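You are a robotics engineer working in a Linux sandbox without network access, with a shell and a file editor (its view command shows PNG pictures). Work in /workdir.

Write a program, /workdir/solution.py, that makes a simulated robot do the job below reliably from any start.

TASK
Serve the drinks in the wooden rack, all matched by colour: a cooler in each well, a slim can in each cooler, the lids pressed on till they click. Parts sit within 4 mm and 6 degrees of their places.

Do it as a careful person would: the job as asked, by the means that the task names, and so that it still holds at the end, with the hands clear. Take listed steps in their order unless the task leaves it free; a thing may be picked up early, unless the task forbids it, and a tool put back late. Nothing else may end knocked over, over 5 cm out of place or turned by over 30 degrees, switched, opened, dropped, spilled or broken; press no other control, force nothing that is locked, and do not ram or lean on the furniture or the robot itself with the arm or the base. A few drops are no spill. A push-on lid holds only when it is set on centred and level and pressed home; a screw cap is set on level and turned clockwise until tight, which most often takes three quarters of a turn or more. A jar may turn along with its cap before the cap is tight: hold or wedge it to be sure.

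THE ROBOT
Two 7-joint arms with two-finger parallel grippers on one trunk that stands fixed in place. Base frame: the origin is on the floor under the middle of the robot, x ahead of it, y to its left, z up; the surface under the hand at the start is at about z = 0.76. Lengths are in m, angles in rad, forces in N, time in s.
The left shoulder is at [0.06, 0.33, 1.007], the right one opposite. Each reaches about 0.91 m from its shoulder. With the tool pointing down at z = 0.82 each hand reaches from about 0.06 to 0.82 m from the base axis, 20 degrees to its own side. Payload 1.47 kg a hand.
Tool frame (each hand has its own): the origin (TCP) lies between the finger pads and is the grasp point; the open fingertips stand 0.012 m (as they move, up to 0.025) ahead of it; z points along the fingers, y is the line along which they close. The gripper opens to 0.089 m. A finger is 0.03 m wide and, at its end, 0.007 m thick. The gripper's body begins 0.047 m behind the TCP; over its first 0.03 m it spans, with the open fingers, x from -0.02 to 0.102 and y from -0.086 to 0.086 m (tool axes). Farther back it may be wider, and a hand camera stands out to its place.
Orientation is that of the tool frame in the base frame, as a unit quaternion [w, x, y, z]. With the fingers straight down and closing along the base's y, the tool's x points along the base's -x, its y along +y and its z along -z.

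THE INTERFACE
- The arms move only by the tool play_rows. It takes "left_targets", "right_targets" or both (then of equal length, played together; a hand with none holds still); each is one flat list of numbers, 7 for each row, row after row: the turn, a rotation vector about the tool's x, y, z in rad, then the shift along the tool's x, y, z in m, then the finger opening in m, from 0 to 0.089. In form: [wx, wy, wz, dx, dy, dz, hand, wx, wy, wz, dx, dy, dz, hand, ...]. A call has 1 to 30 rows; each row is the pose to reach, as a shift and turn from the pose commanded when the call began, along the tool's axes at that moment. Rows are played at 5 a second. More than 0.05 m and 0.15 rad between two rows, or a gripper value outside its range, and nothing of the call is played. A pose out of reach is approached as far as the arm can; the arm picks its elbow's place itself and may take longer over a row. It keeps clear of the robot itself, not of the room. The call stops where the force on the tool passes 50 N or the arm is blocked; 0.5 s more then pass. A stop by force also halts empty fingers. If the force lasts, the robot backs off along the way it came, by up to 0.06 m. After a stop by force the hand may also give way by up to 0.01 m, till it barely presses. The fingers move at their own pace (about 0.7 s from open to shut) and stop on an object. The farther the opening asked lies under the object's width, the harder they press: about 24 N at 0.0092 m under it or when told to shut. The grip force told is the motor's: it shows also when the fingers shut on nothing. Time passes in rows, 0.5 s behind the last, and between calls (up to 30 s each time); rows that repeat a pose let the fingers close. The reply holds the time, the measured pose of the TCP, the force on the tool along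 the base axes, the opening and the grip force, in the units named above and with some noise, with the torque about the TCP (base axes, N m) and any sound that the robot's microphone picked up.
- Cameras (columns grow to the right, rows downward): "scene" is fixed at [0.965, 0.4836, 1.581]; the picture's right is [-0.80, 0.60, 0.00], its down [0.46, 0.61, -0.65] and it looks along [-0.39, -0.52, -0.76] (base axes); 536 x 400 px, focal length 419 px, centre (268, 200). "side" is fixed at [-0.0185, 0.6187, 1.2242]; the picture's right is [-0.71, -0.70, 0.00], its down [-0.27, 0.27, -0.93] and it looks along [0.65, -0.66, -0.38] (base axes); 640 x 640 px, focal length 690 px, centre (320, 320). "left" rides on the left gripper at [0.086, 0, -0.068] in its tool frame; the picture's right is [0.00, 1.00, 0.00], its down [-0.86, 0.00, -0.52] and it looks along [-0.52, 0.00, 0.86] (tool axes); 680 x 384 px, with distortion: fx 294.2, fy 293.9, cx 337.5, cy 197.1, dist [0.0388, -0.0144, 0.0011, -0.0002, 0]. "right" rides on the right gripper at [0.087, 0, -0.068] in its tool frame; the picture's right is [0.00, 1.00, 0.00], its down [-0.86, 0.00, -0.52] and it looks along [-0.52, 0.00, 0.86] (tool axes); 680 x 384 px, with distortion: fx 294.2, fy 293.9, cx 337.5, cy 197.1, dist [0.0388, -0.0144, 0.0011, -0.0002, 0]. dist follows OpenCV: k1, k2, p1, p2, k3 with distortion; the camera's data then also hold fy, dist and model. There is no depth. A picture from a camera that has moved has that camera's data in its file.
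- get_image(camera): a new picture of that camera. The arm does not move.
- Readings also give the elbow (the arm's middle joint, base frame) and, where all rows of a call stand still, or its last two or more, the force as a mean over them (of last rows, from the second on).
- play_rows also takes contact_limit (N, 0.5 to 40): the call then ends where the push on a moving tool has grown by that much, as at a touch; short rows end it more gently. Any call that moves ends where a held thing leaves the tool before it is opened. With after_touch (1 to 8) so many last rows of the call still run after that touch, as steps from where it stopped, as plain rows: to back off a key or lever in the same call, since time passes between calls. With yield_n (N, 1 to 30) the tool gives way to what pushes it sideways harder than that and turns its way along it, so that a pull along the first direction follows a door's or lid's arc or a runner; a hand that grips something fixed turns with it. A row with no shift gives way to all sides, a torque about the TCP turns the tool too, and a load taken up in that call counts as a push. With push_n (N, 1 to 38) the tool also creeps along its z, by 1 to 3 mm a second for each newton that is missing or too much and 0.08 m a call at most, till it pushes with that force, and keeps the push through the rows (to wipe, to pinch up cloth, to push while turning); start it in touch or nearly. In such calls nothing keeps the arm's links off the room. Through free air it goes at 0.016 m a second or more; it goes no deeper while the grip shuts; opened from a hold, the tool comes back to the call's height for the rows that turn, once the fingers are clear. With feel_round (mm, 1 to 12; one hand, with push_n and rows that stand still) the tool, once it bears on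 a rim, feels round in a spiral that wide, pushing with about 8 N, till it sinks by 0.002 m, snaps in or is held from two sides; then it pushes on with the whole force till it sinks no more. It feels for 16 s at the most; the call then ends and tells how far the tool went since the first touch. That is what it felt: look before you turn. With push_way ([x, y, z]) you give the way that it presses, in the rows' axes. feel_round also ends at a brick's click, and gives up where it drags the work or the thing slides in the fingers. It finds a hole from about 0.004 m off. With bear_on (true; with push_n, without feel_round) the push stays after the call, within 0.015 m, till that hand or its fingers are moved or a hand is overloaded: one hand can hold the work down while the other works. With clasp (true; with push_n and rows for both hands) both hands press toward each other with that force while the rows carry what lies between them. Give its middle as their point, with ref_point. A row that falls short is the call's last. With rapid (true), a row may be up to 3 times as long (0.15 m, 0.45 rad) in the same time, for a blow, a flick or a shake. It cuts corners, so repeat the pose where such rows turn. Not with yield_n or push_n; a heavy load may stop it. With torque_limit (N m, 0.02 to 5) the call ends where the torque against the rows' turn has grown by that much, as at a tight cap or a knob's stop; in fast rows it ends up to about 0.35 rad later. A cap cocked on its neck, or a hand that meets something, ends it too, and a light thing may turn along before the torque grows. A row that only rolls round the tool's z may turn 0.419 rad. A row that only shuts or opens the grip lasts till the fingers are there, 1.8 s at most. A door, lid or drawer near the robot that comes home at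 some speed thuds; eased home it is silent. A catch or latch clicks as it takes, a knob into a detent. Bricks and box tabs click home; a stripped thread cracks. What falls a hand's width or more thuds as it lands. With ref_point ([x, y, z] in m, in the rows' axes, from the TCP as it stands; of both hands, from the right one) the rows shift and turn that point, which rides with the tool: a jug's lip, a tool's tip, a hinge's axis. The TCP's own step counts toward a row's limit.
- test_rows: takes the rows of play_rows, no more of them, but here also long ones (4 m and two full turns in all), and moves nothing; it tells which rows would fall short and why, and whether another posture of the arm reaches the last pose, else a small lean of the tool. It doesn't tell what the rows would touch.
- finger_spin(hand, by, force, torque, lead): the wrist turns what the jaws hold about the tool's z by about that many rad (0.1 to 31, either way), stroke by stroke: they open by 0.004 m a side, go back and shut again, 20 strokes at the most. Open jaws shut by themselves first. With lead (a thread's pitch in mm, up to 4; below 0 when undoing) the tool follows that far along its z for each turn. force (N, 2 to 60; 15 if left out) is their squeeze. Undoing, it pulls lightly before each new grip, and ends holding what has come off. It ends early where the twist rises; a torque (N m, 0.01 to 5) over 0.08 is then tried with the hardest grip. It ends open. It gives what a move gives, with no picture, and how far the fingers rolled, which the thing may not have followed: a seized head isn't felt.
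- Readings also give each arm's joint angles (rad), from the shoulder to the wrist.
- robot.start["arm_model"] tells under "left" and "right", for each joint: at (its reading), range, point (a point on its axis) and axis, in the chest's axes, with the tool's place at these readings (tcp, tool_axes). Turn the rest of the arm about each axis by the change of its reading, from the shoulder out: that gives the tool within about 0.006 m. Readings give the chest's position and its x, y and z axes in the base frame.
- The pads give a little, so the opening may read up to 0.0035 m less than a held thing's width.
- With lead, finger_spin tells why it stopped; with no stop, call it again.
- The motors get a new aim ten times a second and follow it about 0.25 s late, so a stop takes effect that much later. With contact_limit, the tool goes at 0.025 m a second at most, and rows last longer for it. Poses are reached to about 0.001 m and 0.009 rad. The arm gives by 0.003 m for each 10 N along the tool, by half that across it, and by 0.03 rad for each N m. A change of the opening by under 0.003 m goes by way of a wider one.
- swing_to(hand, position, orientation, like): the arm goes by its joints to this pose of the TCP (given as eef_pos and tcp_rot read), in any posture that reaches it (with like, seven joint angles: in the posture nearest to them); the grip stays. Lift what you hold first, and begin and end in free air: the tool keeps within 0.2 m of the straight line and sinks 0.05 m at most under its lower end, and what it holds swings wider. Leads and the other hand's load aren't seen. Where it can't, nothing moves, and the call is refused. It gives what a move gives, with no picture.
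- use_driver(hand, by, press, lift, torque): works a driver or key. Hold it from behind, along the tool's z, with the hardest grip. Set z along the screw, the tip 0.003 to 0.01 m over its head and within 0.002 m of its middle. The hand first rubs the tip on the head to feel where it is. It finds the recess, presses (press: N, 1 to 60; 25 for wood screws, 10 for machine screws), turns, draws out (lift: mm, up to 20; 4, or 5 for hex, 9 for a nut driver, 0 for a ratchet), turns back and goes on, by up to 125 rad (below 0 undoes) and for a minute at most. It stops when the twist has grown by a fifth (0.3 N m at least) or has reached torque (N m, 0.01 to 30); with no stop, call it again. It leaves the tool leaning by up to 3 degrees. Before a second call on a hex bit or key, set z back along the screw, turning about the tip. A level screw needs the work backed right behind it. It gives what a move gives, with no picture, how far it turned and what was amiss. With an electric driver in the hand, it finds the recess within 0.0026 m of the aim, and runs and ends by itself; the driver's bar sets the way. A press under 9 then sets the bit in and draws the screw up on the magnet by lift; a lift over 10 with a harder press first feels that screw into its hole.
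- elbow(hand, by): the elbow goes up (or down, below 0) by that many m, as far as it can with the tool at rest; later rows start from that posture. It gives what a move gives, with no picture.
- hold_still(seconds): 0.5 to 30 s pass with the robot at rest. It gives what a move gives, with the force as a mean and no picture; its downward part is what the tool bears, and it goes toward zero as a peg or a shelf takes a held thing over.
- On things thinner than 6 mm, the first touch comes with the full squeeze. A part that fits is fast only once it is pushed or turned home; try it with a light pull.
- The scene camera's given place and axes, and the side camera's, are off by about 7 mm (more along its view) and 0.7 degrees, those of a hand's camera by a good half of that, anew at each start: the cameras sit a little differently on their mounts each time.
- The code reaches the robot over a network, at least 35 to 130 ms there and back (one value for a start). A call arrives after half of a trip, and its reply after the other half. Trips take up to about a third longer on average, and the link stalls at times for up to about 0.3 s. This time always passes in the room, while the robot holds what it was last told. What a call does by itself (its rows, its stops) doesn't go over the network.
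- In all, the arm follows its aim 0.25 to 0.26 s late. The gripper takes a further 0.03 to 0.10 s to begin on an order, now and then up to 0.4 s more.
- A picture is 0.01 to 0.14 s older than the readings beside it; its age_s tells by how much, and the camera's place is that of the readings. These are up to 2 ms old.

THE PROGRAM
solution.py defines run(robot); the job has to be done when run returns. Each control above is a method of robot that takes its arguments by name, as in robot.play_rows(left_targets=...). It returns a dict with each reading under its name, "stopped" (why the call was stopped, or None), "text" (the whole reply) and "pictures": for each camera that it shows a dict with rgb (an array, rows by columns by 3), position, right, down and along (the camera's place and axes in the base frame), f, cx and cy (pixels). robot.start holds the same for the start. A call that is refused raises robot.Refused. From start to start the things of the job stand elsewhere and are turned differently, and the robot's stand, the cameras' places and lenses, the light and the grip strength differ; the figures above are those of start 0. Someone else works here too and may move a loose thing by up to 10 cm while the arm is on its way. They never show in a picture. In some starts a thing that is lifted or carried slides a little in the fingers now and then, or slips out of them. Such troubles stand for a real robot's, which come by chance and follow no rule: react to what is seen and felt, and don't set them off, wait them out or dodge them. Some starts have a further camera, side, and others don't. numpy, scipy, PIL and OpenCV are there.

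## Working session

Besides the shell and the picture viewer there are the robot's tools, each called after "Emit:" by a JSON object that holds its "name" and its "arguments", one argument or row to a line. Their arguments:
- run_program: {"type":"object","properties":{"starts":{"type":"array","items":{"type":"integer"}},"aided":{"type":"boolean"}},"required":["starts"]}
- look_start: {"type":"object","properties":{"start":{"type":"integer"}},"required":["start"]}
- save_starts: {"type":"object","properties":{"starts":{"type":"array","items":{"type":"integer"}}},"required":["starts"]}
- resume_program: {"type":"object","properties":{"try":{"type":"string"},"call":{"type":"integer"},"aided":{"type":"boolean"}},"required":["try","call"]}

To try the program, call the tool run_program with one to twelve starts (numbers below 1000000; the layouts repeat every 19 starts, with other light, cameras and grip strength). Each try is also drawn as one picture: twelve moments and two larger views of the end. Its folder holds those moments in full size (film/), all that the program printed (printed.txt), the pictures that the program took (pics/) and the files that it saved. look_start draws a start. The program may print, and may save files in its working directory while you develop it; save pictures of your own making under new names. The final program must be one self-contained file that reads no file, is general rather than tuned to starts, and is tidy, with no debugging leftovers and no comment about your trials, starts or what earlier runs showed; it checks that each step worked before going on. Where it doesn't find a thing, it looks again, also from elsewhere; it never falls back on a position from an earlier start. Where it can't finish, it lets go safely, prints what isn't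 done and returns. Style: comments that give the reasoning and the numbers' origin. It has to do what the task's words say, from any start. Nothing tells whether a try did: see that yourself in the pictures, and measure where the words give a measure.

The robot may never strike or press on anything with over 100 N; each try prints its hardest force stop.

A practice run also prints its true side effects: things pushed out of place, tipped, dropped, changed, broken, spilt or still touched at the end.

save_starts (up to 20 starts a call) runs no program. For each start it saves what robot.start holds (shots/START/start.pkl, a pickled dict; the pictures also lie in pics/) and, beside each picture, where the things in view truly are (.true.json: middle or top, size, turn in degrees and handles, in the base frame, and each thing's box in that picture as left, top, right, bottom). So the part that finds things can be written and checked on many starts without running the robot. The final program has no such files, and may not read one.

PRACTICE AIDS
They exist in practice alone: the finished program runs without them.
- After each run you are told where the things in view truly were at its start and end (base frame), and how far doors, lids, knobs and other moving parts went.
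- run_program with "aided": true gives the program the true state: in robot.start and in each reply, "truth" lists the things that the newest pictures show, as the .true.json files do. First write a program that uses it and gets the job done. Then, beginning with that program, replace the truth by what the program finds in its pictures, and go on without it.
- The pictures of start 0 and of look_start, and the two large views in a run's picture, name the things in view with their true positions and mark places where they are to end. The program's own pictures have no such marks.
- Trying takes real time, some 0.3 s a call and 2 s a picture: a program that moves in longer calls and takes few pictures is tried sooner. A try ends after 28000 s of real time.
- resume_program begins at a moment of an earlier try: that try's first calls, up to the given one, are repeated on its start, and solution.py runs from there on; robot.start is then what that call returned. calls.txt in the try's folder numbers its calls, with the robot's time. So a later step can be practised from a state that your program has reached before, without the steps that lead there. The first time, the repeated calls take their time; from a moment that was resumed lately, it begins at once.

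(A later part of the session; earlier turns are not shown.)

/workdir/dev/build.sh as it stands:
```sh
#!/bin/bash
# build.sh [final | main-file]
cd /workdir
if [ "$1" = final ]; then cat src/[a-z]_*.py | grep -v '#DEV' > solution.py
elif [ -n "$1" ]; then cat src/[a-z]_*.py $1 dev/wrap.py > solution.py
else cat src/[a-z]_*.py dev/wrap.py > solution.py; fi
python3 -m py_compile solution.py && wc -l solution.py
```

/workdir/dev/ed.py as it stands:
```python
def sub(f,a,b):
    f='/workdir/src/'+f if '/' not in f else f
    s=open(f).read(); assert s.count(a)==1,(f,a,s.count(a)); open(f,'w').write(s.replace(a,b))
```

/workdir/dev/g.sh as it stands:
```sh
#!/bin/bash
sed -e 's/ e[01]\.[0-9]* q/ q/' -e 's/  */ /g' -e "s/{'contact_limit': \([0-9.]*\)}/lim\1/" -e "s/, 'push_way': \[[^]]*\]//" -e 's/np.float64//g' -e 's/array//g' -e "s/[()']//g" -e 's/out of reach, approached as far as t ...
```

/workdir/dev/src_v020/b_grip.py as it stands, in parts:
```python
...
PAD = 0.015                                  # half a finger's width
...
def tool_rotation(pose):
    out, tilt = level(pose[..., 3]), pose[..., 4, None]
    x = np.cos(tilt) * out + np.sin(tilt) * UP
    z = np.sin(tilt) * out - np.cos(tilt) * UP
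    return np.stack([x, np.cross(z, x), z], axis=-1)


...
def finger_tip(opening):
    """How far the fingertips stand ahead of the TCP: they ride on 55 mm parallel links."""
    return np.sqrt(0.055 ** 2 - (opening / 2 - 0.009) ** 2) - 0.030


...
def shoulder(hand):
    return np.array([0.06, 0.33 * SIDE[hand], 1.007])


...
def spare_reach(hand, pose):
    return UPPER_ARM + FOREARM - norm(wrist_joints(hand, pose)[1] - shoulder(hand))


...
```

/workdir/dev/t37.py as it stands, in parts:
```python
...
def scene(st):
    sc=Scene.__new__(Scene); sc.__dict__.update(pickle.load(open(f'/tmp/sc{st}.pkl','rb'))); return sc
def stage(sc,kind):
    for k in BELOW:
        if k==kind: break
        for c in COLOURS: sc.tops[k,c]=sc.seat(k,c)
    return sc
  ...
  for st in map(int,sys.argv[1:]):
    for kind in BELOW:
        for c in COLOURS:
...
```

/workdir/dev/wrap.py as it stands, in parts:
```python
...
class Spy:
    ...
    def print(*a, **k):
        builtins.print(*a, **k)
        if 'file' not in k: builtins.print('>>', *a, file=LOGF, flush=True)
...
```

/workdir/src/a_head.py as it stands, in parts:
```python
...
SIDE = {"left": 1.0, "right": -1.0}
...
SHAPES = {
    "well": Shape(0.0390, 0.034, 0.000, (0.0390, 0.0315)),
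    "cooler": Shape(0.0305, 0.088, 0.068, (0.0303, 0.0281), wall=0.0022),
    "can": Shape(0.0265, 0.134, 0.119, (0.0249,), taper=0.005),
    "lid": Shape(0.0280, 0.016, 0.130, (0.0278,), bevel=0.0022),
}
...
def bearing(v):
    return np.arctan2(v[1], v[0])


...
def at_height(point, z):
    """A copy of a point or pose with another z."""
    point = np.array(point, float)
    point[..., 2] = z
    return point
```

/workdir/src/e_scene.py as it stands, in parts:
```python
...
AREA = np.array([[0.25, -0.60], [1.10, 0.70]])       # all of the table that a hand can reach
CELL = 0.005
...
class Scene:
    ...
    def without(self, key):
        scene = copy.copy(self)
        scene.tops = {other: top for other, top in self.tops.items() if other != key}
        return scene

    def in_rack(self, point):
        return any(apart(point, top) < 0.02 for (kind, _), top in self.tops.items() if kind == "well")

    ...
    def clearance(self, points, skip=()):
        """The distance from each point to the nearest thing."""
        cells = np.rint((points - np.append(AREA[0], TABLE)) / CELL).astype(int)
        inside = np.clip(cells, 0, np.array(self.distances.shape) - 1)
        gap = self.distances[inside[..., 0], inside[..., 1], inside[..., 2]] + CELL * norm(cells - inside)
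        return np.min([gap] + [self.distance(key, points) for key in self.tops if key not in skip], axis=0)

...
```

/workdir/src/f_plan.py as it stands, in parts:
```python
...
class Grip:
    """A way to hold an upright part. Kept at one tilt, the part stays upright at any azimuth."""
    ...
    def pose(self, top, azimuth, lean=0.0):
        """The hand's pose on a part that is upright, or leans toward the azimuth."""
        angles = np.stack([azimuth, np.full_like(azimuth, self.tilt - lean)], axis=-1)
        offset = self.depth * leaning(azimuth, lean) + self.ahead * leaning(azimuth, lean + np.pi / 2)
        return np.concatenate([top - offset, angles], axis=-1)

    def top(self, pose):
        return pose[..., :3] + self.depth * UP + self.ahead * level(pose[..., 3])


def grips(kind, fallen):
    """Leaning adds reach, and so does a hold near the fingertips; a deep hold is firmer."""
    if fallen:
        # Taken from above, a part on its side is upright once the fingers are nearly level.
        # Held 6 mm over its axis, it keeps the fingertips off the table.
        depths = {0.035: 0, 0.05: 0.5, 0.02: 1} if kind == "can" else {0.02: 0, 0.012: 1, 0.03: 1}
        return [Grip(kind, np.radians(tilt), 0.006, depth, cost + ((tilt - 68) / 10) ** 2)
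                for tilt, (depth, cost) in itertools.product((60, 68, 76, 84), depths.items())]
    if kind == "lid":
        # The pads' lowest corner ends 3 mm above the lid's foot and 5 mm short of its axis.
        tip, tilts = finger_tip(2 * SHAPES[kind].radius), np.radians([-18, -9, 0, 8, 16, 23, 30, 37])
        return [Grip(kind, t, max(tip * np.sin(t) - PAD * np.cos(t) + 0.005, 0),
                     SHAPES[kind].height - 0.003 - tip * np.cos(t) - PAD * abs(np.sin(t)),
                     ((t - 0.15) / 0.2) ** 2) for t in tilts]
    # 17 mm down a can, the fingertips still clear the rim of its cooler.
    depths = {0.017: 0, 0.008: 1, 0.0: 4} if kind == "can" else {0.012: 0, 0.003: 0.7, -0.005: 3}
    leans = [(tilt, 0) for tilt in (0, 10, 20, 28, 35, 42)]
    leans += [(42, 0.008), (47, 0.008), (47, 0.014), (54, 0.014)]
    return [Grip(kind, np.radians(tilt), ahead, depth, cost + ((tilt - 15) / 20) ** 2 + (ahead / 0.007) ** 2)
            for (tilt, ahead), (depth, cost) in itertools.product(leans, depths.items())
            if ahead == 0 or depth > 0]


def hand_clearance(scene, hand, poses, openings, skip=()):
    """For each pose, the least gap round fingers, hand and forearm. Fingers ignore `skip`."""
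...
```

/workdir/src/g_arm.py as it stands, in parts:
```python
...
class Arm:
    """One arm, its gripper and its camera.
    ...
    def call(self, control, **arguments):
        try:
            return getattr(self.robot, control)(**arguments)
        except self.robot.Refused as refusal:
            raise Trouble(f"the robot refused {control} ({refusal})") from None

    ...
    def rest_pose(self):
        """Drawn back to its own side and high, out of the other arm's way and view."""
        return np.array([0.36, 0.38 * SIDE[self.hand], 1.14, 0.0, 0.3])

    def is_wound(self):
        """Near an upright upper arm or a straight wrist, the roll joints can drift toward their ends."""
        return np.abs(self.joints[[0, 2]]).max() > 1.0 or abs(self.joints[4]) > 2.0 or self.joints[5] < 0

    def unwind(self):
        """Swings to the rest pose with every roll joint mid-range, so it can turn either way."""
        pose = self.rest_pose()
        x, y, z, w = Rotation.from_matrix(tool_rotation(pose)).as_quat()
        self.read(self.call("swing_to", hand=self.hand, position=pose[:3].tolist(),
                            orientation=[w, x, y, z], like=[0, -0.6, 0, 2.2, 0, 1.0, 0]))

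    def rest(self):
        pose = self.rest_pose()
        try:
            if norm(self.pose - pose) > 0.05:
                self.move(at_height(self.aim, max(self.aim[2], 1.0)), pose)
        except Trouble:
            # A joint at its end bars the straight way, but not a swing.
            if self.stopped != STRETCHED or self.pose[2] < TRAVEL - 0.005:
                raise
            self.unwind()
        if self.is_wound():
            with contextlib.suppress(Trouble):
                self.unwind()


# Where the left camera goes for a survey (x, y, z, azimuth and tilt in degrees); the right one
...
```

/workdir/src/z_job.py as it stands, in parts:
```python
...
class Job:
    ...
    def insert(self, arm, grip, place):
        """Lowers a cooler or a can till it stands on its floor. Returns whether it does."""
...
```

```bash
cd /workdir/dev; python3 - <<'E'
from ed import sub
sub('f_plan.py','''        tip, tilts = finger_tip(2 * SHAPES[kind].radius), np.radians([-18, -9, 0, 8, 16, 23, 30, 37])
''','''        tip, tilts = finger_tip(2 * SHAPES[kind].radius), np.radians([-18, -9, 0, 8, 16, 23, 30, 37, 46, 55])
''')
E
cd ..; sed -e 's/for kind in BELOW:/for kind in ["lid"]:/' dev/t37.py > dev/t38.py; OMP_NUM_THREADS=1 python3 dev/t38.py 400 401 402 403 404 405 406 407 408 409; sed -n '160,215p' runs/031_start406/calls.txt | awk '{printf "%s:%s%s ", $1,$2,substr($4,1,1)}'
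```

```text
400 ('lid', 'yellow') [747.82 294.02] ['778,346']
403 ('lid', 'yellow') [739.75 408.56] ['792,439']
405 ('lid', 'yellow') [746.39 195.91] ['806,196']
407 ('lid', 'yellow') [726.36 204.41] ['778,234']
408 ('lid', 'yellow') [746.49 245.03] ['798,275', '776,297']
409 ('lid', 'yellow') [733.95 186.39] ['764,238']
{('lid', 'yellow'): (7, 135)} 7 699
160:347.4g 161:353.3p 162:353.3g 163:355.1p 164:357.1p 165:357.1g 166:360.0p 167:360.0g 168:361.2p 169:367.1p 170:367.1g 171:368.9p 172:371.2p 173:376.4p 174:377.8p 175:380.5p 176:382.5p 177:382.5g 178:386.2p 179:386.3g 180:388.0p 181:390.0p 182:390.2g 183:393.8p 184:393.8g 185:395.6p 186:399.6p 187:399.7g 188:401.4p 189:403.8p 190:409.0p 191:410.4p 192:413.1p 193:415.0p 194:415.1g 195:419.4p 196:419.4g 197:421.2p 198:428.1p 199:428.1g 200:429.8p 201:429.9g 202:431.1p 203:435.0p 204:438.8p 205:438.8g 206:440.6p 207:441.7p 208:445.6p 209:446.6p 210:448.1p 211:450.2p 212:450.3g 213:454.8p 214:454.8g 215:456.4p 
```

```bash
cd /workdir; cat > dev/t39.py <<'E'
import sys; sys.path.insert(0,'/workdir/dev')
from t37 import *
def lidgrip(t):
    tip=finger_tip(0.056); t=np.radians(t)
    return Grip('lid',t,max(tip*np.sin(t)-PAD*np.cos(t)+0.005,0),0.013-tip*np.cos(t)-PAD*abs(np.sin(t)),0)
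ims=[]
for st,xy in ((400,(778,346)),(403,(792,439)),(405,(806,196)),(407,(778,234)),(408,(798,275)),(408,(776,297)),(409,(764,238))):
    key=('lid','yellow'); sc=stage(scene(st),'lid'); top=np.r_[np.array(xy)/1000,0.781]; sc.tops={k:v for k,v in sc.tops.items() if sc.in_rack(v)}; sc.tops[key]=top
    print(st,xy,'gap to clutter %.0f'%((sc.without(key).clearance(at_height(top,0.8)[None])[0]-0.028)*1000))
    for hand in SIDE:
        out=[]
        for g in [lidgrip(t) for t in (-45,-36,-27,-18,0,16,30,37,46,55,64)]:
            sw=np.arange(-160,161,2.5); az=bearing(top-shoulder(hand))+np.radians(sw); P=g.pose(top,az); ok=spare_reach(hand,P)>0.002
            if not ok.any(): continue
            gap=hand_clearance(sc,hand,P[ok],(g.width,g.opening),[key]); i=gap.argmax()
            if gap[i]>0: out.append('%.0f:%.0f@%.0f'%(np.degrees(g.tilt),gap[i]*1000,sw[ok][i]))
        if out: print('   ',hand,*out)
    i,j=np.rint((top[:2]-AREA[0])/CELL).astype(int); c=sc.clutter[i-40:i+40,j-40:j+40]
    im=cv2.applyColorMap(np.clip((c-0.76)/0.18*255,0,255).astype(np.uint8),cv2.COLORMAP_JET)[::-1,::-1]; im=cv2.resize(im,None,fx=4,fy=4,interpolation=0); cv2.circle(im,(158,158),22,(255,255,255)); ims.append(im)
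ims.append(ims[0]*0); cv2.imwrite('/workdir/dev/a.png',np.vstack([np.hstack(ims[:4]),np.hstack(ims[4:])]))
E
python3 dev/t39.py
```

```text
400 (778, 346) gap to clutter 2
403 (792, 439) gap to clutter 12
405 (806, 196) gap to clutter 14
    left 55:5@25 64:5@25
407 (778, 234) gap to clutter 12
    left 55:5@62 64:5@58
408 (798, 275) gap to clutter 28
    left 64:5@38
408 (776, 297) gap to clutter 1
409 (764, 238) gap to clutter 4
    left -18:5@-88 46:5@82 55:5@78 64:5@70
```

View /workdir/dev/a.png

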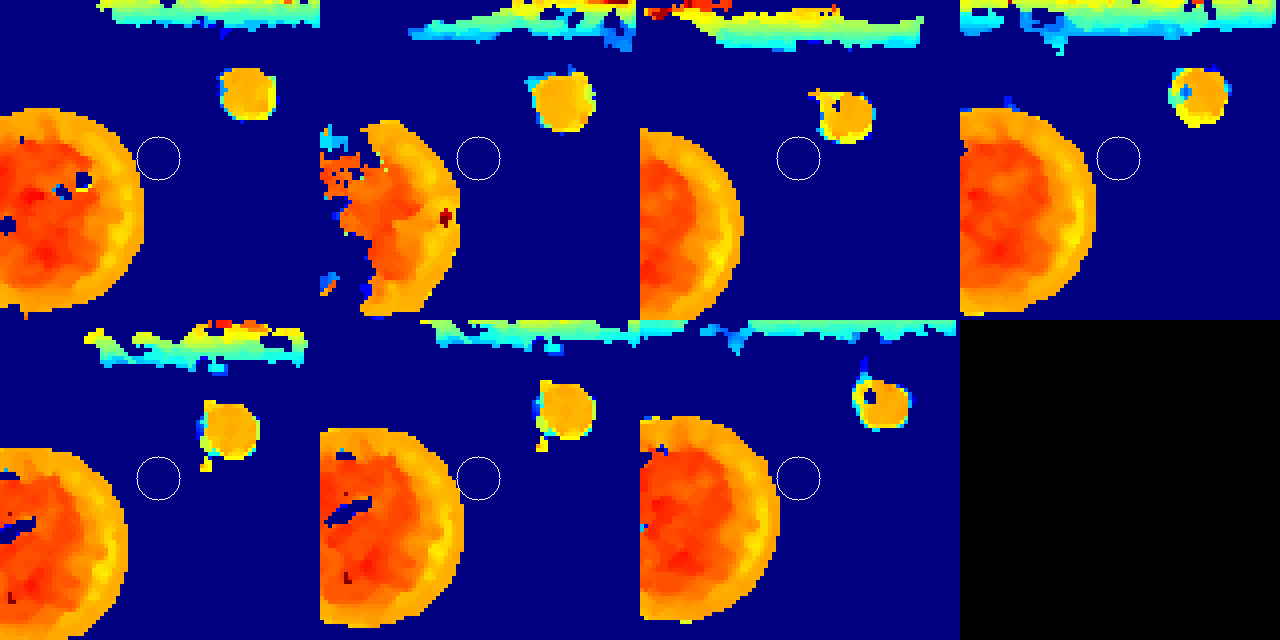

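```bash
cd /workdir; cat > dev/m_steep.py <<'E'


_grips = grips
USED = collections.Counter()
def grips(kind, fallen):
    all_ = _grips(kind, fallen)
    if kind == "lid" and sum(USED.values()) < 4:
        g = all_[-1 - sum(USED.values()) % 2]
        return [Grip(kind, g.tilt, g.ahead, g.depth, 0)]
    return all_
_transfer = Job.transfer
def transfer(self, plan):
    USED[plan.key] += 1
    return _transfer(self, plan)
Job.transfer = transfer
E
bash dev/build.sh dev/m_steep.py
```

```text
1566 solution.py
```

Emit:
{"name": "resume_program", "arguments": {
  "try": "runs/031_start406",
  "call": 194,
  "aided": true
}}

```text
start 406: the program ran to its end; ended at 688 s after 137 calls; force stops 0; side effects: none; picture: runs/037_start406/film.png
truly, at the start (base frame, m): drinks rack middle [0.728, -0.188, 0.777], turned -89.0 degrees; red can cooler middle [0.563, 0.155, 0.809], turned -90.0 degrees; slim red can middle [0.655, -0.025, 0.832], turned -110.0 degrees; yellow can cooler middle [0.747, 0.065, 0.809], turned -90.0 degrees; slim yellow can middle [0.582, 0.061, 0.832], turned -91.0 degrees; green can cooler middle [0.655, 0.155, 0.809], turned -90.0 degrees; slim green can middle [0.545, -0.039, 0.832], turned 135.0 degrees; blue can cooler middle [0.874, -0.017, 0.804], turned -136.0 degrees; slim blue can middle [0.655, 0.065, 0.832], turned -68.0 degrees; red can lid middle [0.747, 0.155, 0.773], turned -90.0 degrees; yellow can lid middle [0.747, 0.245, 0.773], turned -90.0 degrees; green can lid middle [0.563, 0.245, 0.773], turned -90.0 degrees; blue can lid middle [0.655, 0.245, 0.773], turned -90.0 degrees; salt shaker middle [0.59, -0.26, 0.804], turned -90.0 degrees; tumbler middle [0.61, -0.4, 0.806], turned -90.0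 degrees; serving tray middle [0.655, 0.11, 0.764], turned -90.0 degrees
truly, at the end (base frame, m): drinks rack middle [0.728, -0.189, 0.777], turned -89.0 degrees; red can cooler middle [0.679, -0.142, 0.818], turned -94.0 degrees; slim red can middle [0.679, -0.143, 0.846], turned -135.0 degrees; yellow can cooler middle [0.681, -0.238, 0.818], turned -127.0 degrees; slim yellow can middle [0.681, -0.238, 0.846], turned -119.0 degrees; green can cooler middle [0.776, -0.141, 0.818], turned -122.0 degrees; slim green can middle [0.776, -0.141, 0.846], turned 133.0 degrees; blue can cooler middle [0.776, -0.236, 0.818], turned -125.0 degrees; slim blue can middle [0.776, -0.236, 0.846], turned -64.0 degrees; red can lid middle [0.679, -0.143, 0.916], turned -153.0 degrees; yellow can lid middle [0.681, -0.238, 0.916], turned -178.0 degrees; green can lid middle [0.776, -0.141, 0.916], turned -140.0 degrees; blue can lid middle [0.776, -0.236, 0.916], turned -81.0 degrees; salt shaker middle [0.59, -0.26, 0.804], turned -90.0 degrees; tumbler middle [0.61, -0.4, 0.806], turned -90.0 degrees
truly, parts that move: orange can ring pull turns from 0 (shut) to 100 (open) degrees: -0 at the start, -0 to -0 on the way, -0 at the end; recorder rewind button slides from 0 (shut) to 2 (open) mm: -0 at the start, -0 to -0 on the way, -0 at the end; cassette slot flap turns from 0 (shut) to 90 (open) degrees: -0 at the start, -0 to -0 on the way, -0 at the end; television power button slides from 0 (shut) to 3 (open) mm: -0 at the start, -0 to -0 on the way, -0 at the end; recorder pause button slides from 0 (shut) to 2 (open) mm: -0 at the start, -0 to -0 on the way, -0 at the end; tracking knob turns from -90 (shut) to 90 (open) degrees: -0 at the start, -0 to -0 on the way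, -0 at the end; key lock switch slides from 0 (shut) to 7 (open) mm: 0 at the start, 0 to 0 on the way, 0 at the end
All four drinks are served.
```

```bash
cd /workdir; bash dev/g.sh 037_start406 | sed -n '50,150p' | grep -vE "^[0-9]+ pic" | cut -c1-215
```

```text
50 R 10 t484 [ 408.2 -242.6 1081.1] az70 t15.1 F [-0.2 -0.2 0.2] g88.8/0 q[ 0.2 -0.5 -0.1 2.2 0.2 1.3 -1.1] 
found 16 []
pick lid, green right tilt 55 cost 0.7 True
52 R 23 t519 [566.9 249.2 974.1] az49 t54.4 F [ 0.1 -0.3 0. ] g88.8/0 q[ 0.9 0.6 -0. 1.6 0.2 -0.1 -0.2] 
measure lid, green moved, [-0.1, -0.3], err, [-0.2, -0.1], size 1.6 sup 0.92
54 R 4 t521 [552.6 234.2 974.5] az49 t55.1 F [ 0.2 0.7 -0.8] g70.1/0 q[ 0.9 0.6 0. 1.8 0.2 -0.1 -0.2] 
55 R 20 t527 [554.3 235.2 819.3] az49 t55.1 F [ 0.6 0.2 -0.6] g70.1/0 q[ 0.8 0.9 0.1 1.7 0.2 -0.4 -0.2] lim5 [green lid rel [ 13.1 -0.1 -38.3] tilt 0]
57 R 4 t529 [552.8 234.7 791.1] az49 t55.1 F [ 0.6 -1.2 0. ] g70.1/0 q[ 0.8 1. 0.1 1.7 0.1 -0.5 -0.2] lim5 [green lid rel [ 14.5 -0.9 -10.1] tilt 0]
59 R 1 t530 [552.9 234.8 791.4] az49 t55.1 F [ 0.3 -0.8 0.9] g55.8/28 q[ 0.8 1. 0.1 1.7 0.1 -0.5 -0.2] [green lid rel [ 14.3 -0.9 -10.4] tilt 0]
60 R 16 t534 [589.1 129.8 964.1] az35 t55.0 F [0.7 0.1 0.7] g55.8/28 q[ 1. 0.5 -0.3 2. 0.4 -0.2 -0.1] [green lid rel [ 14.5 -0.1 -10.1] tilt 0]
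61 R 15 t538 [ 682.9 -140.1 966.8] az-0 t55.1 F [ 0.9 -0.2 0.4] g55.8/28 q[ 1.2 0.5 -0.9 2.1 0.7 -0.2 -0.1] [green lid rel [ 14.1 0.1 -10.8] tilt 0]
measure can, green moved, [0.2, 0.3], err, [0.5, 0.5], size -1.3 sup 0.99
63 R 6 t540 [ 762.2 -140.6 965. ] az-0 t55.0 F [-0.7 -0.7 -0.1] g55.8/28 q[ 1. 0.7 -0.7 1.8 0.6 -0.1 -0.1] [green lid rel [ 14.8 -0.3 -10. ] tilt 0]
64 R 2 t541 [ 763.2 -140.6 951.9] az-0 t55.0 F [-0.9 -0.6 -0.7] g55.8/28 q[ 0.9 0.7 -0.7 1.8 0.6 -0.1 -0.1] lim4 [green can rel [ 12.8 -0.3 -38.9] tilt 0] [green lid rel [14.8 -0.3 -9.9] tilt 0]
65 R 15 t544 [ 762.5 -140.5 934.7] az-0 t55.5 F [0.2 0. 0. ] g55.8/28 q[ 0.9 0.7 -0.6 1.8 0.6 -0.2 -0.1] lim10 TOUCH [heard: snap] [green can rel [ 14.5 -0.4 -21.7] tilt 0] [green lid rel [ 14.5 -0.4 -10.7] tilt 0]
inserted [ 0.1 -0.1 -0.9 -1.8 7.2]
inserted [ 0.1 -0.1 -0.9 -1.8 7.2]
66 R 1 t545 [ 762.1 -140.6 934.3] az-0 t55.0 F [-0.2 0.3 -0.5] g69.5/0 q[ 0.9 0.7 -0.6 1.8 0.6 -0.2 -0.1] [green can rel [ 13.9 -0.4 -21.3] tilt 0] [green lid rel [ 13.9 -0.4 -10.3] tilt 0]
67 R 5 t547 [ 763.3 -140.6 956. ] az-0 t55.1 F [ 0.5 -0.5 -0.2] g69.5/0 q[ 0.9 0.7 -0.7 1.8 0.6 -0.1 -0.1] lim8 [green can rel [ 12.7 -0.3 -43. ] tilt 0] [green lid rel [ 12.7 -0.3 -32. ] tilt 0]
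68 R 5 t548 [ 781.6 -140.2 993. ] az-0 t54.0 F [ 0.6 0.1 -0.6] g69.5/0 q[ 0.9 0.7 -0.8 1.7 0.6 0. -0. ] 
measure lid, green moved, [-0.2, 0.1], err, [0.3, 0.6], size 0.9 sup 1.00
pick lid, blue right tilt 46 cost 0.7 True
70 R 19 t553 [645.9 242.5 973.6] az22 t46.0 F [-0.5 0.3 -0.9] g69.5/0 q[ 1.3 1. -0.8 1.1 0.5 0.5 0.3] 
measure lid, blue moved, [-1. , 0.5], err, [-1. , 0.6], size -4.8 sup 0.97
72 R 4 t554 [645.4 241.3 973.9] az21 t46.1 F [0.7 0.6 0.5] g69.5/0 q[ 1.3 1. -0.8 1.1 0.5 0.5 0.3] 
73 R 20 t561 [643.6 240.9 819.5] az22 t46.0 F [0.1 0.2 0.1] g69.5/0 q[ 1.3 1.2 -0.7 1.1 0.5 0.3 0.4] lim5 [blue lid rel [ 12.1 -0.4 -38.5] tilt 0]
75 R 4 t563 [643.7 240.5 791.8] az21 t46.1 F [-0.1 0.5 -0.1] g69.5/0 q[ 1.2 1.3 -0.7 1.1 0.5 0.2 0.4] lim5 [blue lid rel [ 12.2 0.1 -10.8] tilt 0]
77 R 1 t564 [643.6 240.7 792. ] az21 t46.0 F [ 0.7 -0.4 -0.3] g55.8/28 q[ 1.2 1.3 -0.7 1.1 0.5 0.2 0.4] [blue lid rel [ 12.2 -0.2 -11. ] tilt 0]
78 R 19 t568 [661.6 79.8 965.3] az24 t45.8 F [-0.5 -0.2 -1. ] g55.8/28 q[ 1.2 0.6 -0.6 1.7 0.6 0.2 -0.2] [blue lid rel [ 12.5 0.1 -11.3] tilt 0]
79 R 19 t573 [ 702.7 -278.5 965.8] az30 t46.0 F [ 1.7 0.2 -0.4] g55.8/28 q[ 0.1 0.3 -0.1 2. 1.1 0.4 -1.4] [blue lid rel [ 12.2 0.5 -10.8] tilt 0]
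measure can, blue moved, [-0.3, 0. ], err, [-0.5, 0.3], size -1.3 sup 0.99
81 R 6 t574 [ 765.5 -242.6 966. ] az30 t46.0 F [-0.3 -0.6 0.6] g55.8/28 q[ 0.2 0.5 -0.1 1.7 1. 0.4 -1.3] [blue lid rel [ 12.4 0.5 -11. ] tilt 0]
82 R 2 t576 [ 765.8 -242.6 952. ] az30 t46.0 F [ 0. -0.4 -0.2] g55.8/28 q[ 0.2 0.5 -0.1 1.7 1. 0.4 -1.3] lim4 [blue can rel [ 12.1 0.7 -39. ] tilt 0] [blue lid rel [ 11.6 -0.2 -11. ] tilt 0]
83 R 15 t579 [ 765.3 -242.1 935.1] az30 t46.4 F [-0.2 0.6 1.1] g55.8/28 q[ 0.1 0.5 -0. 1.7 1.1 0.3 -1.4] lim10 TOUCH [heard: snap] [blue can rel [ 12.3 -0.1 -22.1] tilt 0] [blue lid rel [ 12.3 -0.1 -11.1] tilt 0]
inserted [-0.3 -0.7 -1.1 -0.8 7.1]
inserted [-0.3 -0.7 -1.1 -0.8 7.1]
84 R 1 t580 [ 765.3 -242.1 934.6] az30 t45.9 F [ 0.1 -0.1 0.3] g69.6/0 q[ 0.1 0.5 -0. 1.7 1.1 0.3 -1.3] [blue can rel [ 12.3 -0.1 -21.6] tilt 0] [blue lid rel [ 12.3 -0.1 -10.6] tilt 0]
85 R 5 t582 [ 766.1 -242.4 955.1] az30 t46.0 F [ 0.3 -0.1 -0.1] g69.6/0 q[ 0.2 0.5 -0.1 1.7 1. 0.4 -1.3] lim8 [blue can rel [ 11.8 0.6 -42.1] tilt 0] [blue lid rel [ 11.8 0.6 -31.1] tilt 0]
86 R 5 t583 [ 766.8 -241.4 993.6] az30 t45.9 F [-0.3 0.1 0.3] g69.6/0 q[ 0.2 0.4 -0.1 1.7 0.9 0.4 -1.2] 
measure lid, blue moved, [ 0., -0.], err, [-0.5, 0.3], size 0.9 sup 1.00
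pick lid, red right tilt 55 cost 0.8 True
88 R 19 t588 [748.5 160.6 974.8] az58 t54.5 F [-0.9 -0.2 1. ] g69.6/0 q[ 0.5 0.9 0.1 1. 0.8 0.4 -1. ] 
measure lid, red moved, [-0.8, -0.4], err, [-0.8, -0.4], size -0.8 sup 0.97
90 R 4 t590 [739.4 143.1 974.8] az58 t55.1 F [ 0.2 -0.8 -0.4] g69.6/0 q[ 0.5 0.9 0.1 1.1 0.8 0.4 -1.1] 
91 R 20 t596 [738.2 143.7 820.6] az58 t55.1 F [ 1.2 -1. 0.2] g69.6/0 q[ 0.4 1.1 0.4 1.1 1. 0.2 -1.5] lim5 [red lid rel [ 14.3 -1.4 -39.6] tilt 0]
93 R 4 t598 [738.9 142.6 791.6] az58 t55.1 F [ 0.7 -0.3 -0.5] g69.6/0 q[ 0.4 1.2 0.4 1. 1. 0.2 -1.6] lim5 [red lid rel [ 14.8 -0.2 -10.6] tilt 0]
95 R 1 t599 [738.6 143.1 791.9] az58 t55.1 F [0.8 1.4 1.5] g54.9/28 q[ 0.4 1.2 0.4 1. 1. 0.2 -1.6] [red lid rel [ 14. 0.1 -10.9] tilt 0]
96 R 27 t605 [ 587.2 -132.8 965.5] az-6 t55.0 F [ 0.7 0.2 -0.3] g54.9/28 q[ 0.3 0.3 0.5 2.1 1.5 -0.8 -1. ] [red lid rel [ 13.9 0.2 -11.5] tilt 0]
measure can, red moved, [0. , 0.4], err, [-0.4, 0.8], size -1.6 sup 0.97
98 R 6 t607 [ 664.8 -140.3 965.7] az-6 t55.0 F [ 0. -0.7 -0.8] g54.9/27 q[ 0.2 0.5 0.5 1.8 1.5 -0.7 -1.2] [red lid rel [ 14.3 -0.3 -10.7] tilt 0]
99 R 2 t608 [ 665.6 -139.8 951.2] az-6 t55.0 F [ 0.7 -0.3 -0.4] g54.9/28 q[ 0.2 0.5 0.4 1.9 1.4 -0.7 -1.1] lim4 [red can rel [ 14.6 -1.7 -38.2] tilt 0] [red lid rel [ 14.4 0.3 -11.2] tilt 0]
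100 R 15 t611 [ 666.5 -140.2 939.7] az-6 t55.2 F [ 0.3 -0.4 1.6] g54.9/28 q[ 0.3 0.5 0.4 1.9 1.4 -0.7 -1. ] lim10 TOUCH [red can rel [ 12.7 -1.5 -26.7] tilt 0] [red lid rel [ 14.6 -0.3 -10.7] tilt 0]
inserted [ 0.6 0.7 3.8 -3. 2.5]
101 R 3 t612 [ 666.8 -140.4 934.5] az-6 t56.1 F [-1. -0.9 10.3] g54.9/28 q[ 0.3 0.5 0.4 1.9 1.3 -0.8 -1. ] {push_n: 20} [heard: snap] [red can rel [ 13.3 -0.2 -21.5] tilt 1] [red lid rel [ 14.3 -0.1 -10.5] tilt 2]
102 R 4 t613 [ 667.2 -140.1 934.8] az-6 t56.0 F [0.3 0. 0.8] g54.9/28 q[ 0.3 0.5 0.4 1.9 1.3 -0.8 -1. ] lim2 TOUCH [red can rel [ 13.9 -0.5 -21.8] tilt 1] [red lid rel [ 14.8 0.6 -10.8] tilt 1]
inserted [ 1.3 0.8 -1.1 -0.2 15.7]
103 R 1 t614 [ 665.8 -139.5 933.9] az-6 t55.1 F [0. 0.6 0.5] g70.1/0 q[ 0.3 0.5 0.4 1.9 1.4 -0.7 -1. ] [red can rel [ 13.5 -2.2 -20.9] tilt 0] [red lid rel [13.5 -2.2 -9.9] tilt 0]
104 R 5 t616 [ 665.8 -140.6 956. ] az-6 t55.2 F [ 0.3 -0.9 -0.1] g70.1/0 q[ 0.3 0.5 0.4 1.9 1.5 -0.7 -1.1] lim8 [red lid rel [ 13.4 -1.1 -32. ] tilt 0]
105 R 5 t618 [ 685. -142.9 992.4] az-6 t53.7 F [ 0.8 0. -0.5] g70.1/0 q[ 0.2 0.5 0.5 1.6 1.7 -0.7 -1.5] 
measure lid, red moved, [0. , 0.1], err, [0.6, 0.9], size 1.1 sup 0.86
107 R 19 t622 [ 359. -378.5 1142.1] az-0 t17.0 F [-0.1 -0.1 0.7] g70.1/0 q[ 0.6 -0.4 -0.5 1.8 2.9 -1.4 -3. ] 
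108 R 0 t627 [ 359.2 -380.2 1139.8] az0 t17.1 F [0. 0.1 0.5] g70.1/0 q[-0.1 -0.8 -0.1 2.3 -0. 1.4 -0.1] 
pick lid, yellow left tilt 46 cost 1.2 True
109 L 20 t632 [737.4 238.3 972.7] az30 t45.8 F [ 0.4 0.5 -0.4] g89.0/0 q[-0.1 0.4 0.4 1.7 -1.2 0.8 1.6] 
measure lid, yellow moved, [0. , 0.2], err, [0.1, 0.2], size 3.0 sup 0.98
111 L 4 t633 [737.8 239.5 973.6] az30 t45.8 F [-0.2 0.4 -0.5] g69.9/0 q[-0.1 0.4 0.4 1.7 -1.2 0.8 1.6] 
112 L 20 t640 [738. 239.1 820.4] az30 t45.8 F [ 0.6 0.6 -0.7] g69.9/0 q[-0. 0.7 0.3 1.7 -1.5 0.7 1.9] lim5 [yellow lid rel [ 10.7 0.6 -39.4] tilt 0]
114 L 4 t642 [738.7 239.2 792.5] az30 t45.8 F [ 0. -0.1 0.4] g69.9/0 q[-0. 0.8 0.3 1.7 -1.6 0.7 2. ] lim5 [yellow lid rel [ 10.1 0.8 -11.5] tilt 0]
116 L 1 t643 [738.6 239.1 792.4] az30 t45.8 F [-0.4 -0.7 0. ] g55.1/28 q[-0. 0.8 0.3 1.7 -1.6 0.7 2. ] [yellow lid rel [ 10.6 -0.5 -11.4] tilt 0]
117 L 17 t647 [711.1 133.8 976.6] az8 t45.8 F [-0.5 -0.5 0. ] g55.1/28 q[-0.1 0.4 0.5 1.8 -1.2 0.5 1.4] [yellow lid rel [ 10. -0.1 -11.6] tilt 0]
118 L 16 t650 [ 635.2 -167.8 975.8] az-58 t45.9 F [-0.2 -0.3 0. ] g55.1/28 q[-0.1 0.9 1.1 1.5 -1. 0.4 0.2] [yellow lid rel [ 10.9 -0. -11.8] tilt 0]
measure can, yellow moved, [ 0.4, -0.3], err, [ 0.3, -0.1], size -2.0 sup 0.97
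120 L 6 t652 [ 675.7 -229.8 976.8] az-58 t45.7 F [ 0.1 0. -0.3] g55.1/28 q[ 0.2 1.1 1. 1. -0.9 0.6 0. ] [yellow lid rel [ 10.6 -0.4 -10.8] tilt 0]
121 L 4 t654 [ 675.2 -230. 952.7] az-57 t45.8 F [0. 0.5 0.4] g55.1/28 q[ 0.2 1.2 1. 1. -0.9 0.5 0.1] lim4 [yellow can rel [ 9.9 0.5 -39.7] tilt 0] [yellow lid rel [ 10.7 0. -11.7] tilt 0]
122 L 15 t658 [ 675.7 -229.8 935.3] az-57 t46.2 F [ 0.2 -1.3 0.3] g55.1/28 q[ 0.2 1.2 1. 1. -0.9 0.5 0.1] lim10 TOUCH [heard: snap] [yellow can rel [ 9.8 -0. -22.3] tilt 0] [yellow lid rel [ 10.6 -0.5 -11.3] tilt 0]
inserted [ 0.1 -0.5 -1. 5.7 7. ]
inserted [ 0.1 -0.5 -1. 5.7 7. ]
123 L 1 t659 [ 675.6 -229.9 934.6] az-57 t45.7 F [-0.2 -0.9 -0.2] g70.1/0 q[ 0.2 1.2 1. 1. -0.9 0.5 0.1] [yellow can rel [ 9.7 0.1 -21.6] tilt 0] [yellow lid rel [ 9.7 0.1 -10.6] tilt 0]
124 L 5 t660 [ 675.7 -231. 955.9] az-57 t45.6 F [-0.2 0.2 0.3] g70.1/0 q[ 0.2 1.1 1. 1. -0.9 0.5 0. ] lim8 [yellow can rel [ 8.8 0.7 -42.9] tilt 0] [yellow lid rel [ 8.8 0.7 -31.9] tilt 0]
125 L 5 t662 [ 676.2 -229.4 993.8] az-57 t45.6 F [-0.2 0.2 -0.7] g70.1/0 q[ 0.2 1.1 1. 1. -0.9 0.6 0. ] 
```

```bash
cd /workdir/dev; python3 - <<'E'
from ed import sub
sub('g_arm.py','''        """Swings to the rest pose with every roll joint mid-range, so it can turn either way."""
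        pose = self.rest_pose()
        x, y, z, w = Rotation.from_matrix(tool_rotation(pose)).as_quat()
        self.read(self.call("swing_to", hand=self.hand, position=pose[:3].tolist(),
                            orientation=[w, x, y, z], like=[0, -0.6, 0, 2.2, 0, 1.0, 0]))
''','''        """Swings to the rest pose with every roll joint mid-range, so it can turn either way."""
        pose = self.rest_pose()
        x, y, z, w = Rotation.from_matrix(tool_rotation(pose)).as_quat()
        # A swing that is refused moves nothing, and the arm can still work from where it is.
        with contextlib.suppress(Trouble):
            self.read(self.call("swing_to", hand=self.hand, position=pose[:3].tolist(),
                                orientation=[w, x, y, z], like=[0, -0.6, 0, 2.2, 0, 1.0, 0]))
''')
sub('g_arm.py','''                raise
            self.unwind()
        if self.is_wound():
            with contextlib.suppress(Trouble):
                self.unwind()
''','''                raise
        if self.stopped or self.is_wound():
            self.unwind()
''')
sub('f_plan.py','''        # The pads' lowest corner ends 3 mm above the lid's foot and 5 mm short of its axis.
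        tip, tilts = finger_tip(2 * SHAPES[kind].radius), np.radians([-18, -9, 0, 8, 16, 23, 30, 37, 46, 55])
''','''        # The pads' lowest corner ends 3 mm above the lid's foot and 5 mm short of its axis.
        # The steepest leans keep the hand's body back from a tall thing beside the lid.
        tip = finger_tip(2 * SHAPES[kind].radius)
        tilts = np.radians([-18, -9, 0, 8, 16, 23, 30, 37, 46, 55])
''')
E
cd ..; cat > dev/m_deaf.py <<'E'


_read = Arm.read
def read(self, reply, aim=None):
    _read(self, reply, aim); self.clicks = 0
Arm.read = read
E
bash dev/build.sh dev/m_deaf.py
```

```text
1559 solution.py
```

Emit:
{"name": "resume_program", "arguments": {
  "try": "runs/031_start406",
  "call": 194,
  "aided": true
}}

```text
start 406: the program ran to its end; ended at 781 s after 161 calls; force stops 0; side effects: none; picture: runs/038_start406/film.png
truly, at the start (base frame, m): drinks rack middle [0.728, -0.188, 0.777], turned -89.0 degrees; red can cooler middle [0.563, 0.155, 0.809], turned -90.0 degrees; slim red can middle [0.655, -0.025, 0.832], turned -110.0 degrees; yellow can cooler middle [0.747, 0.065, 0.809], turned -90.0 degrees; slim yellow can middle [0.582, 0.061, 0.832], turned -91.0 degrees; green can cooler middle [0.655, 0.155, 0.809], turned -90.0 degrees; slim green can middle [0.545, -0.039, 0.832], turned 135.0 degrees; blue can cooler middle [0.874, -0.017, 0.804], turned -136.0 degrees; slim blue can middle [0.655, 0.065, 0.832], turned -68.0 degrees; red can lid middle [0.747, 0.155, 0.773], turned -90.0 degrees; yellow can lid middle [0.747, 0.245, 0.773], turned -90.0 degrees; green can lid middle [0.563, 0.245, 0.773], turned -90.0 degrees; blue can lid middle [0.655, 0.245, 0.773], turned -90.0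 degrees; salt shaker middle [0.59, -0.26, 0.804], turned -90.0 degrees; tumbler middle [0.61, -0.4, 0.806], turned -90.0 degrees; serving tray middle [0.655, 0.11, 0.764], turned -90.0 degrees
truly, at the end (base frame, m): drinks rack middle [0.728, -0.189, 0.777], turned -89.0 degrees; red can cooler middle [0.68, -0.143, 0.818], turned -92.0 degrees; slim red can middle [0.68, -0.143, 0.846], turned -135.0 degrees; yellow can cooler middle [0.68, -0.239, 0.818], turned -126.0 degrees; slim yellow can middle [0.681, -0.239, 0.846], turned -116.0 degrees; green can cooler middle [0.776, -0.141, 0.818], turned -122.0 degrees; slim green can middle [0.776, -0.141, 0.846], turned 134.0 degrees; blue can cooler middle [0.776, -0.236, 0.818], turned -124.0 degrees; slim blue can middle [0.777, -0.236, 0.846], turned -63.0 degrees; red can lid middle [0.68, -0.143, 0.916], turned -91.0 degrees; yellow can lid middle [0.681, -0.239, 0.916], turned -168.0 degrees; green can lid middle [0.776, -0.141, 0.916], turned -108.0 degrees; blue can lid middle [0.777, -0.236, 0.916], turned -118.0 degrees; salt shaker middle [0.59, -0.26, 0.804], turned -90.0 degrees; tumbler middle [0.61, -0.4, 0.806], turned -90.0 degrees
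truly, parts that move: orange can ring pull turns from 0 (shut) to 100 (open) degrees: -0 at the start, -0 to -0 on the way, -0 at the end; cassette slot flap turns from 0 (shut) to 90 (open) degrees: -0 at the start, -0 to -0 on the way, -0 at the end; tracking knob turns from -90 (shut) to 90 (open) degrees: -0 at the start, -0 to -0 on the way, -0 at the end; key lock switch slides from 0 (shut) to 7 (open) mm: 0 at the start, 0 to 0 on the way, 0 at the end
All four drinks are served.
```

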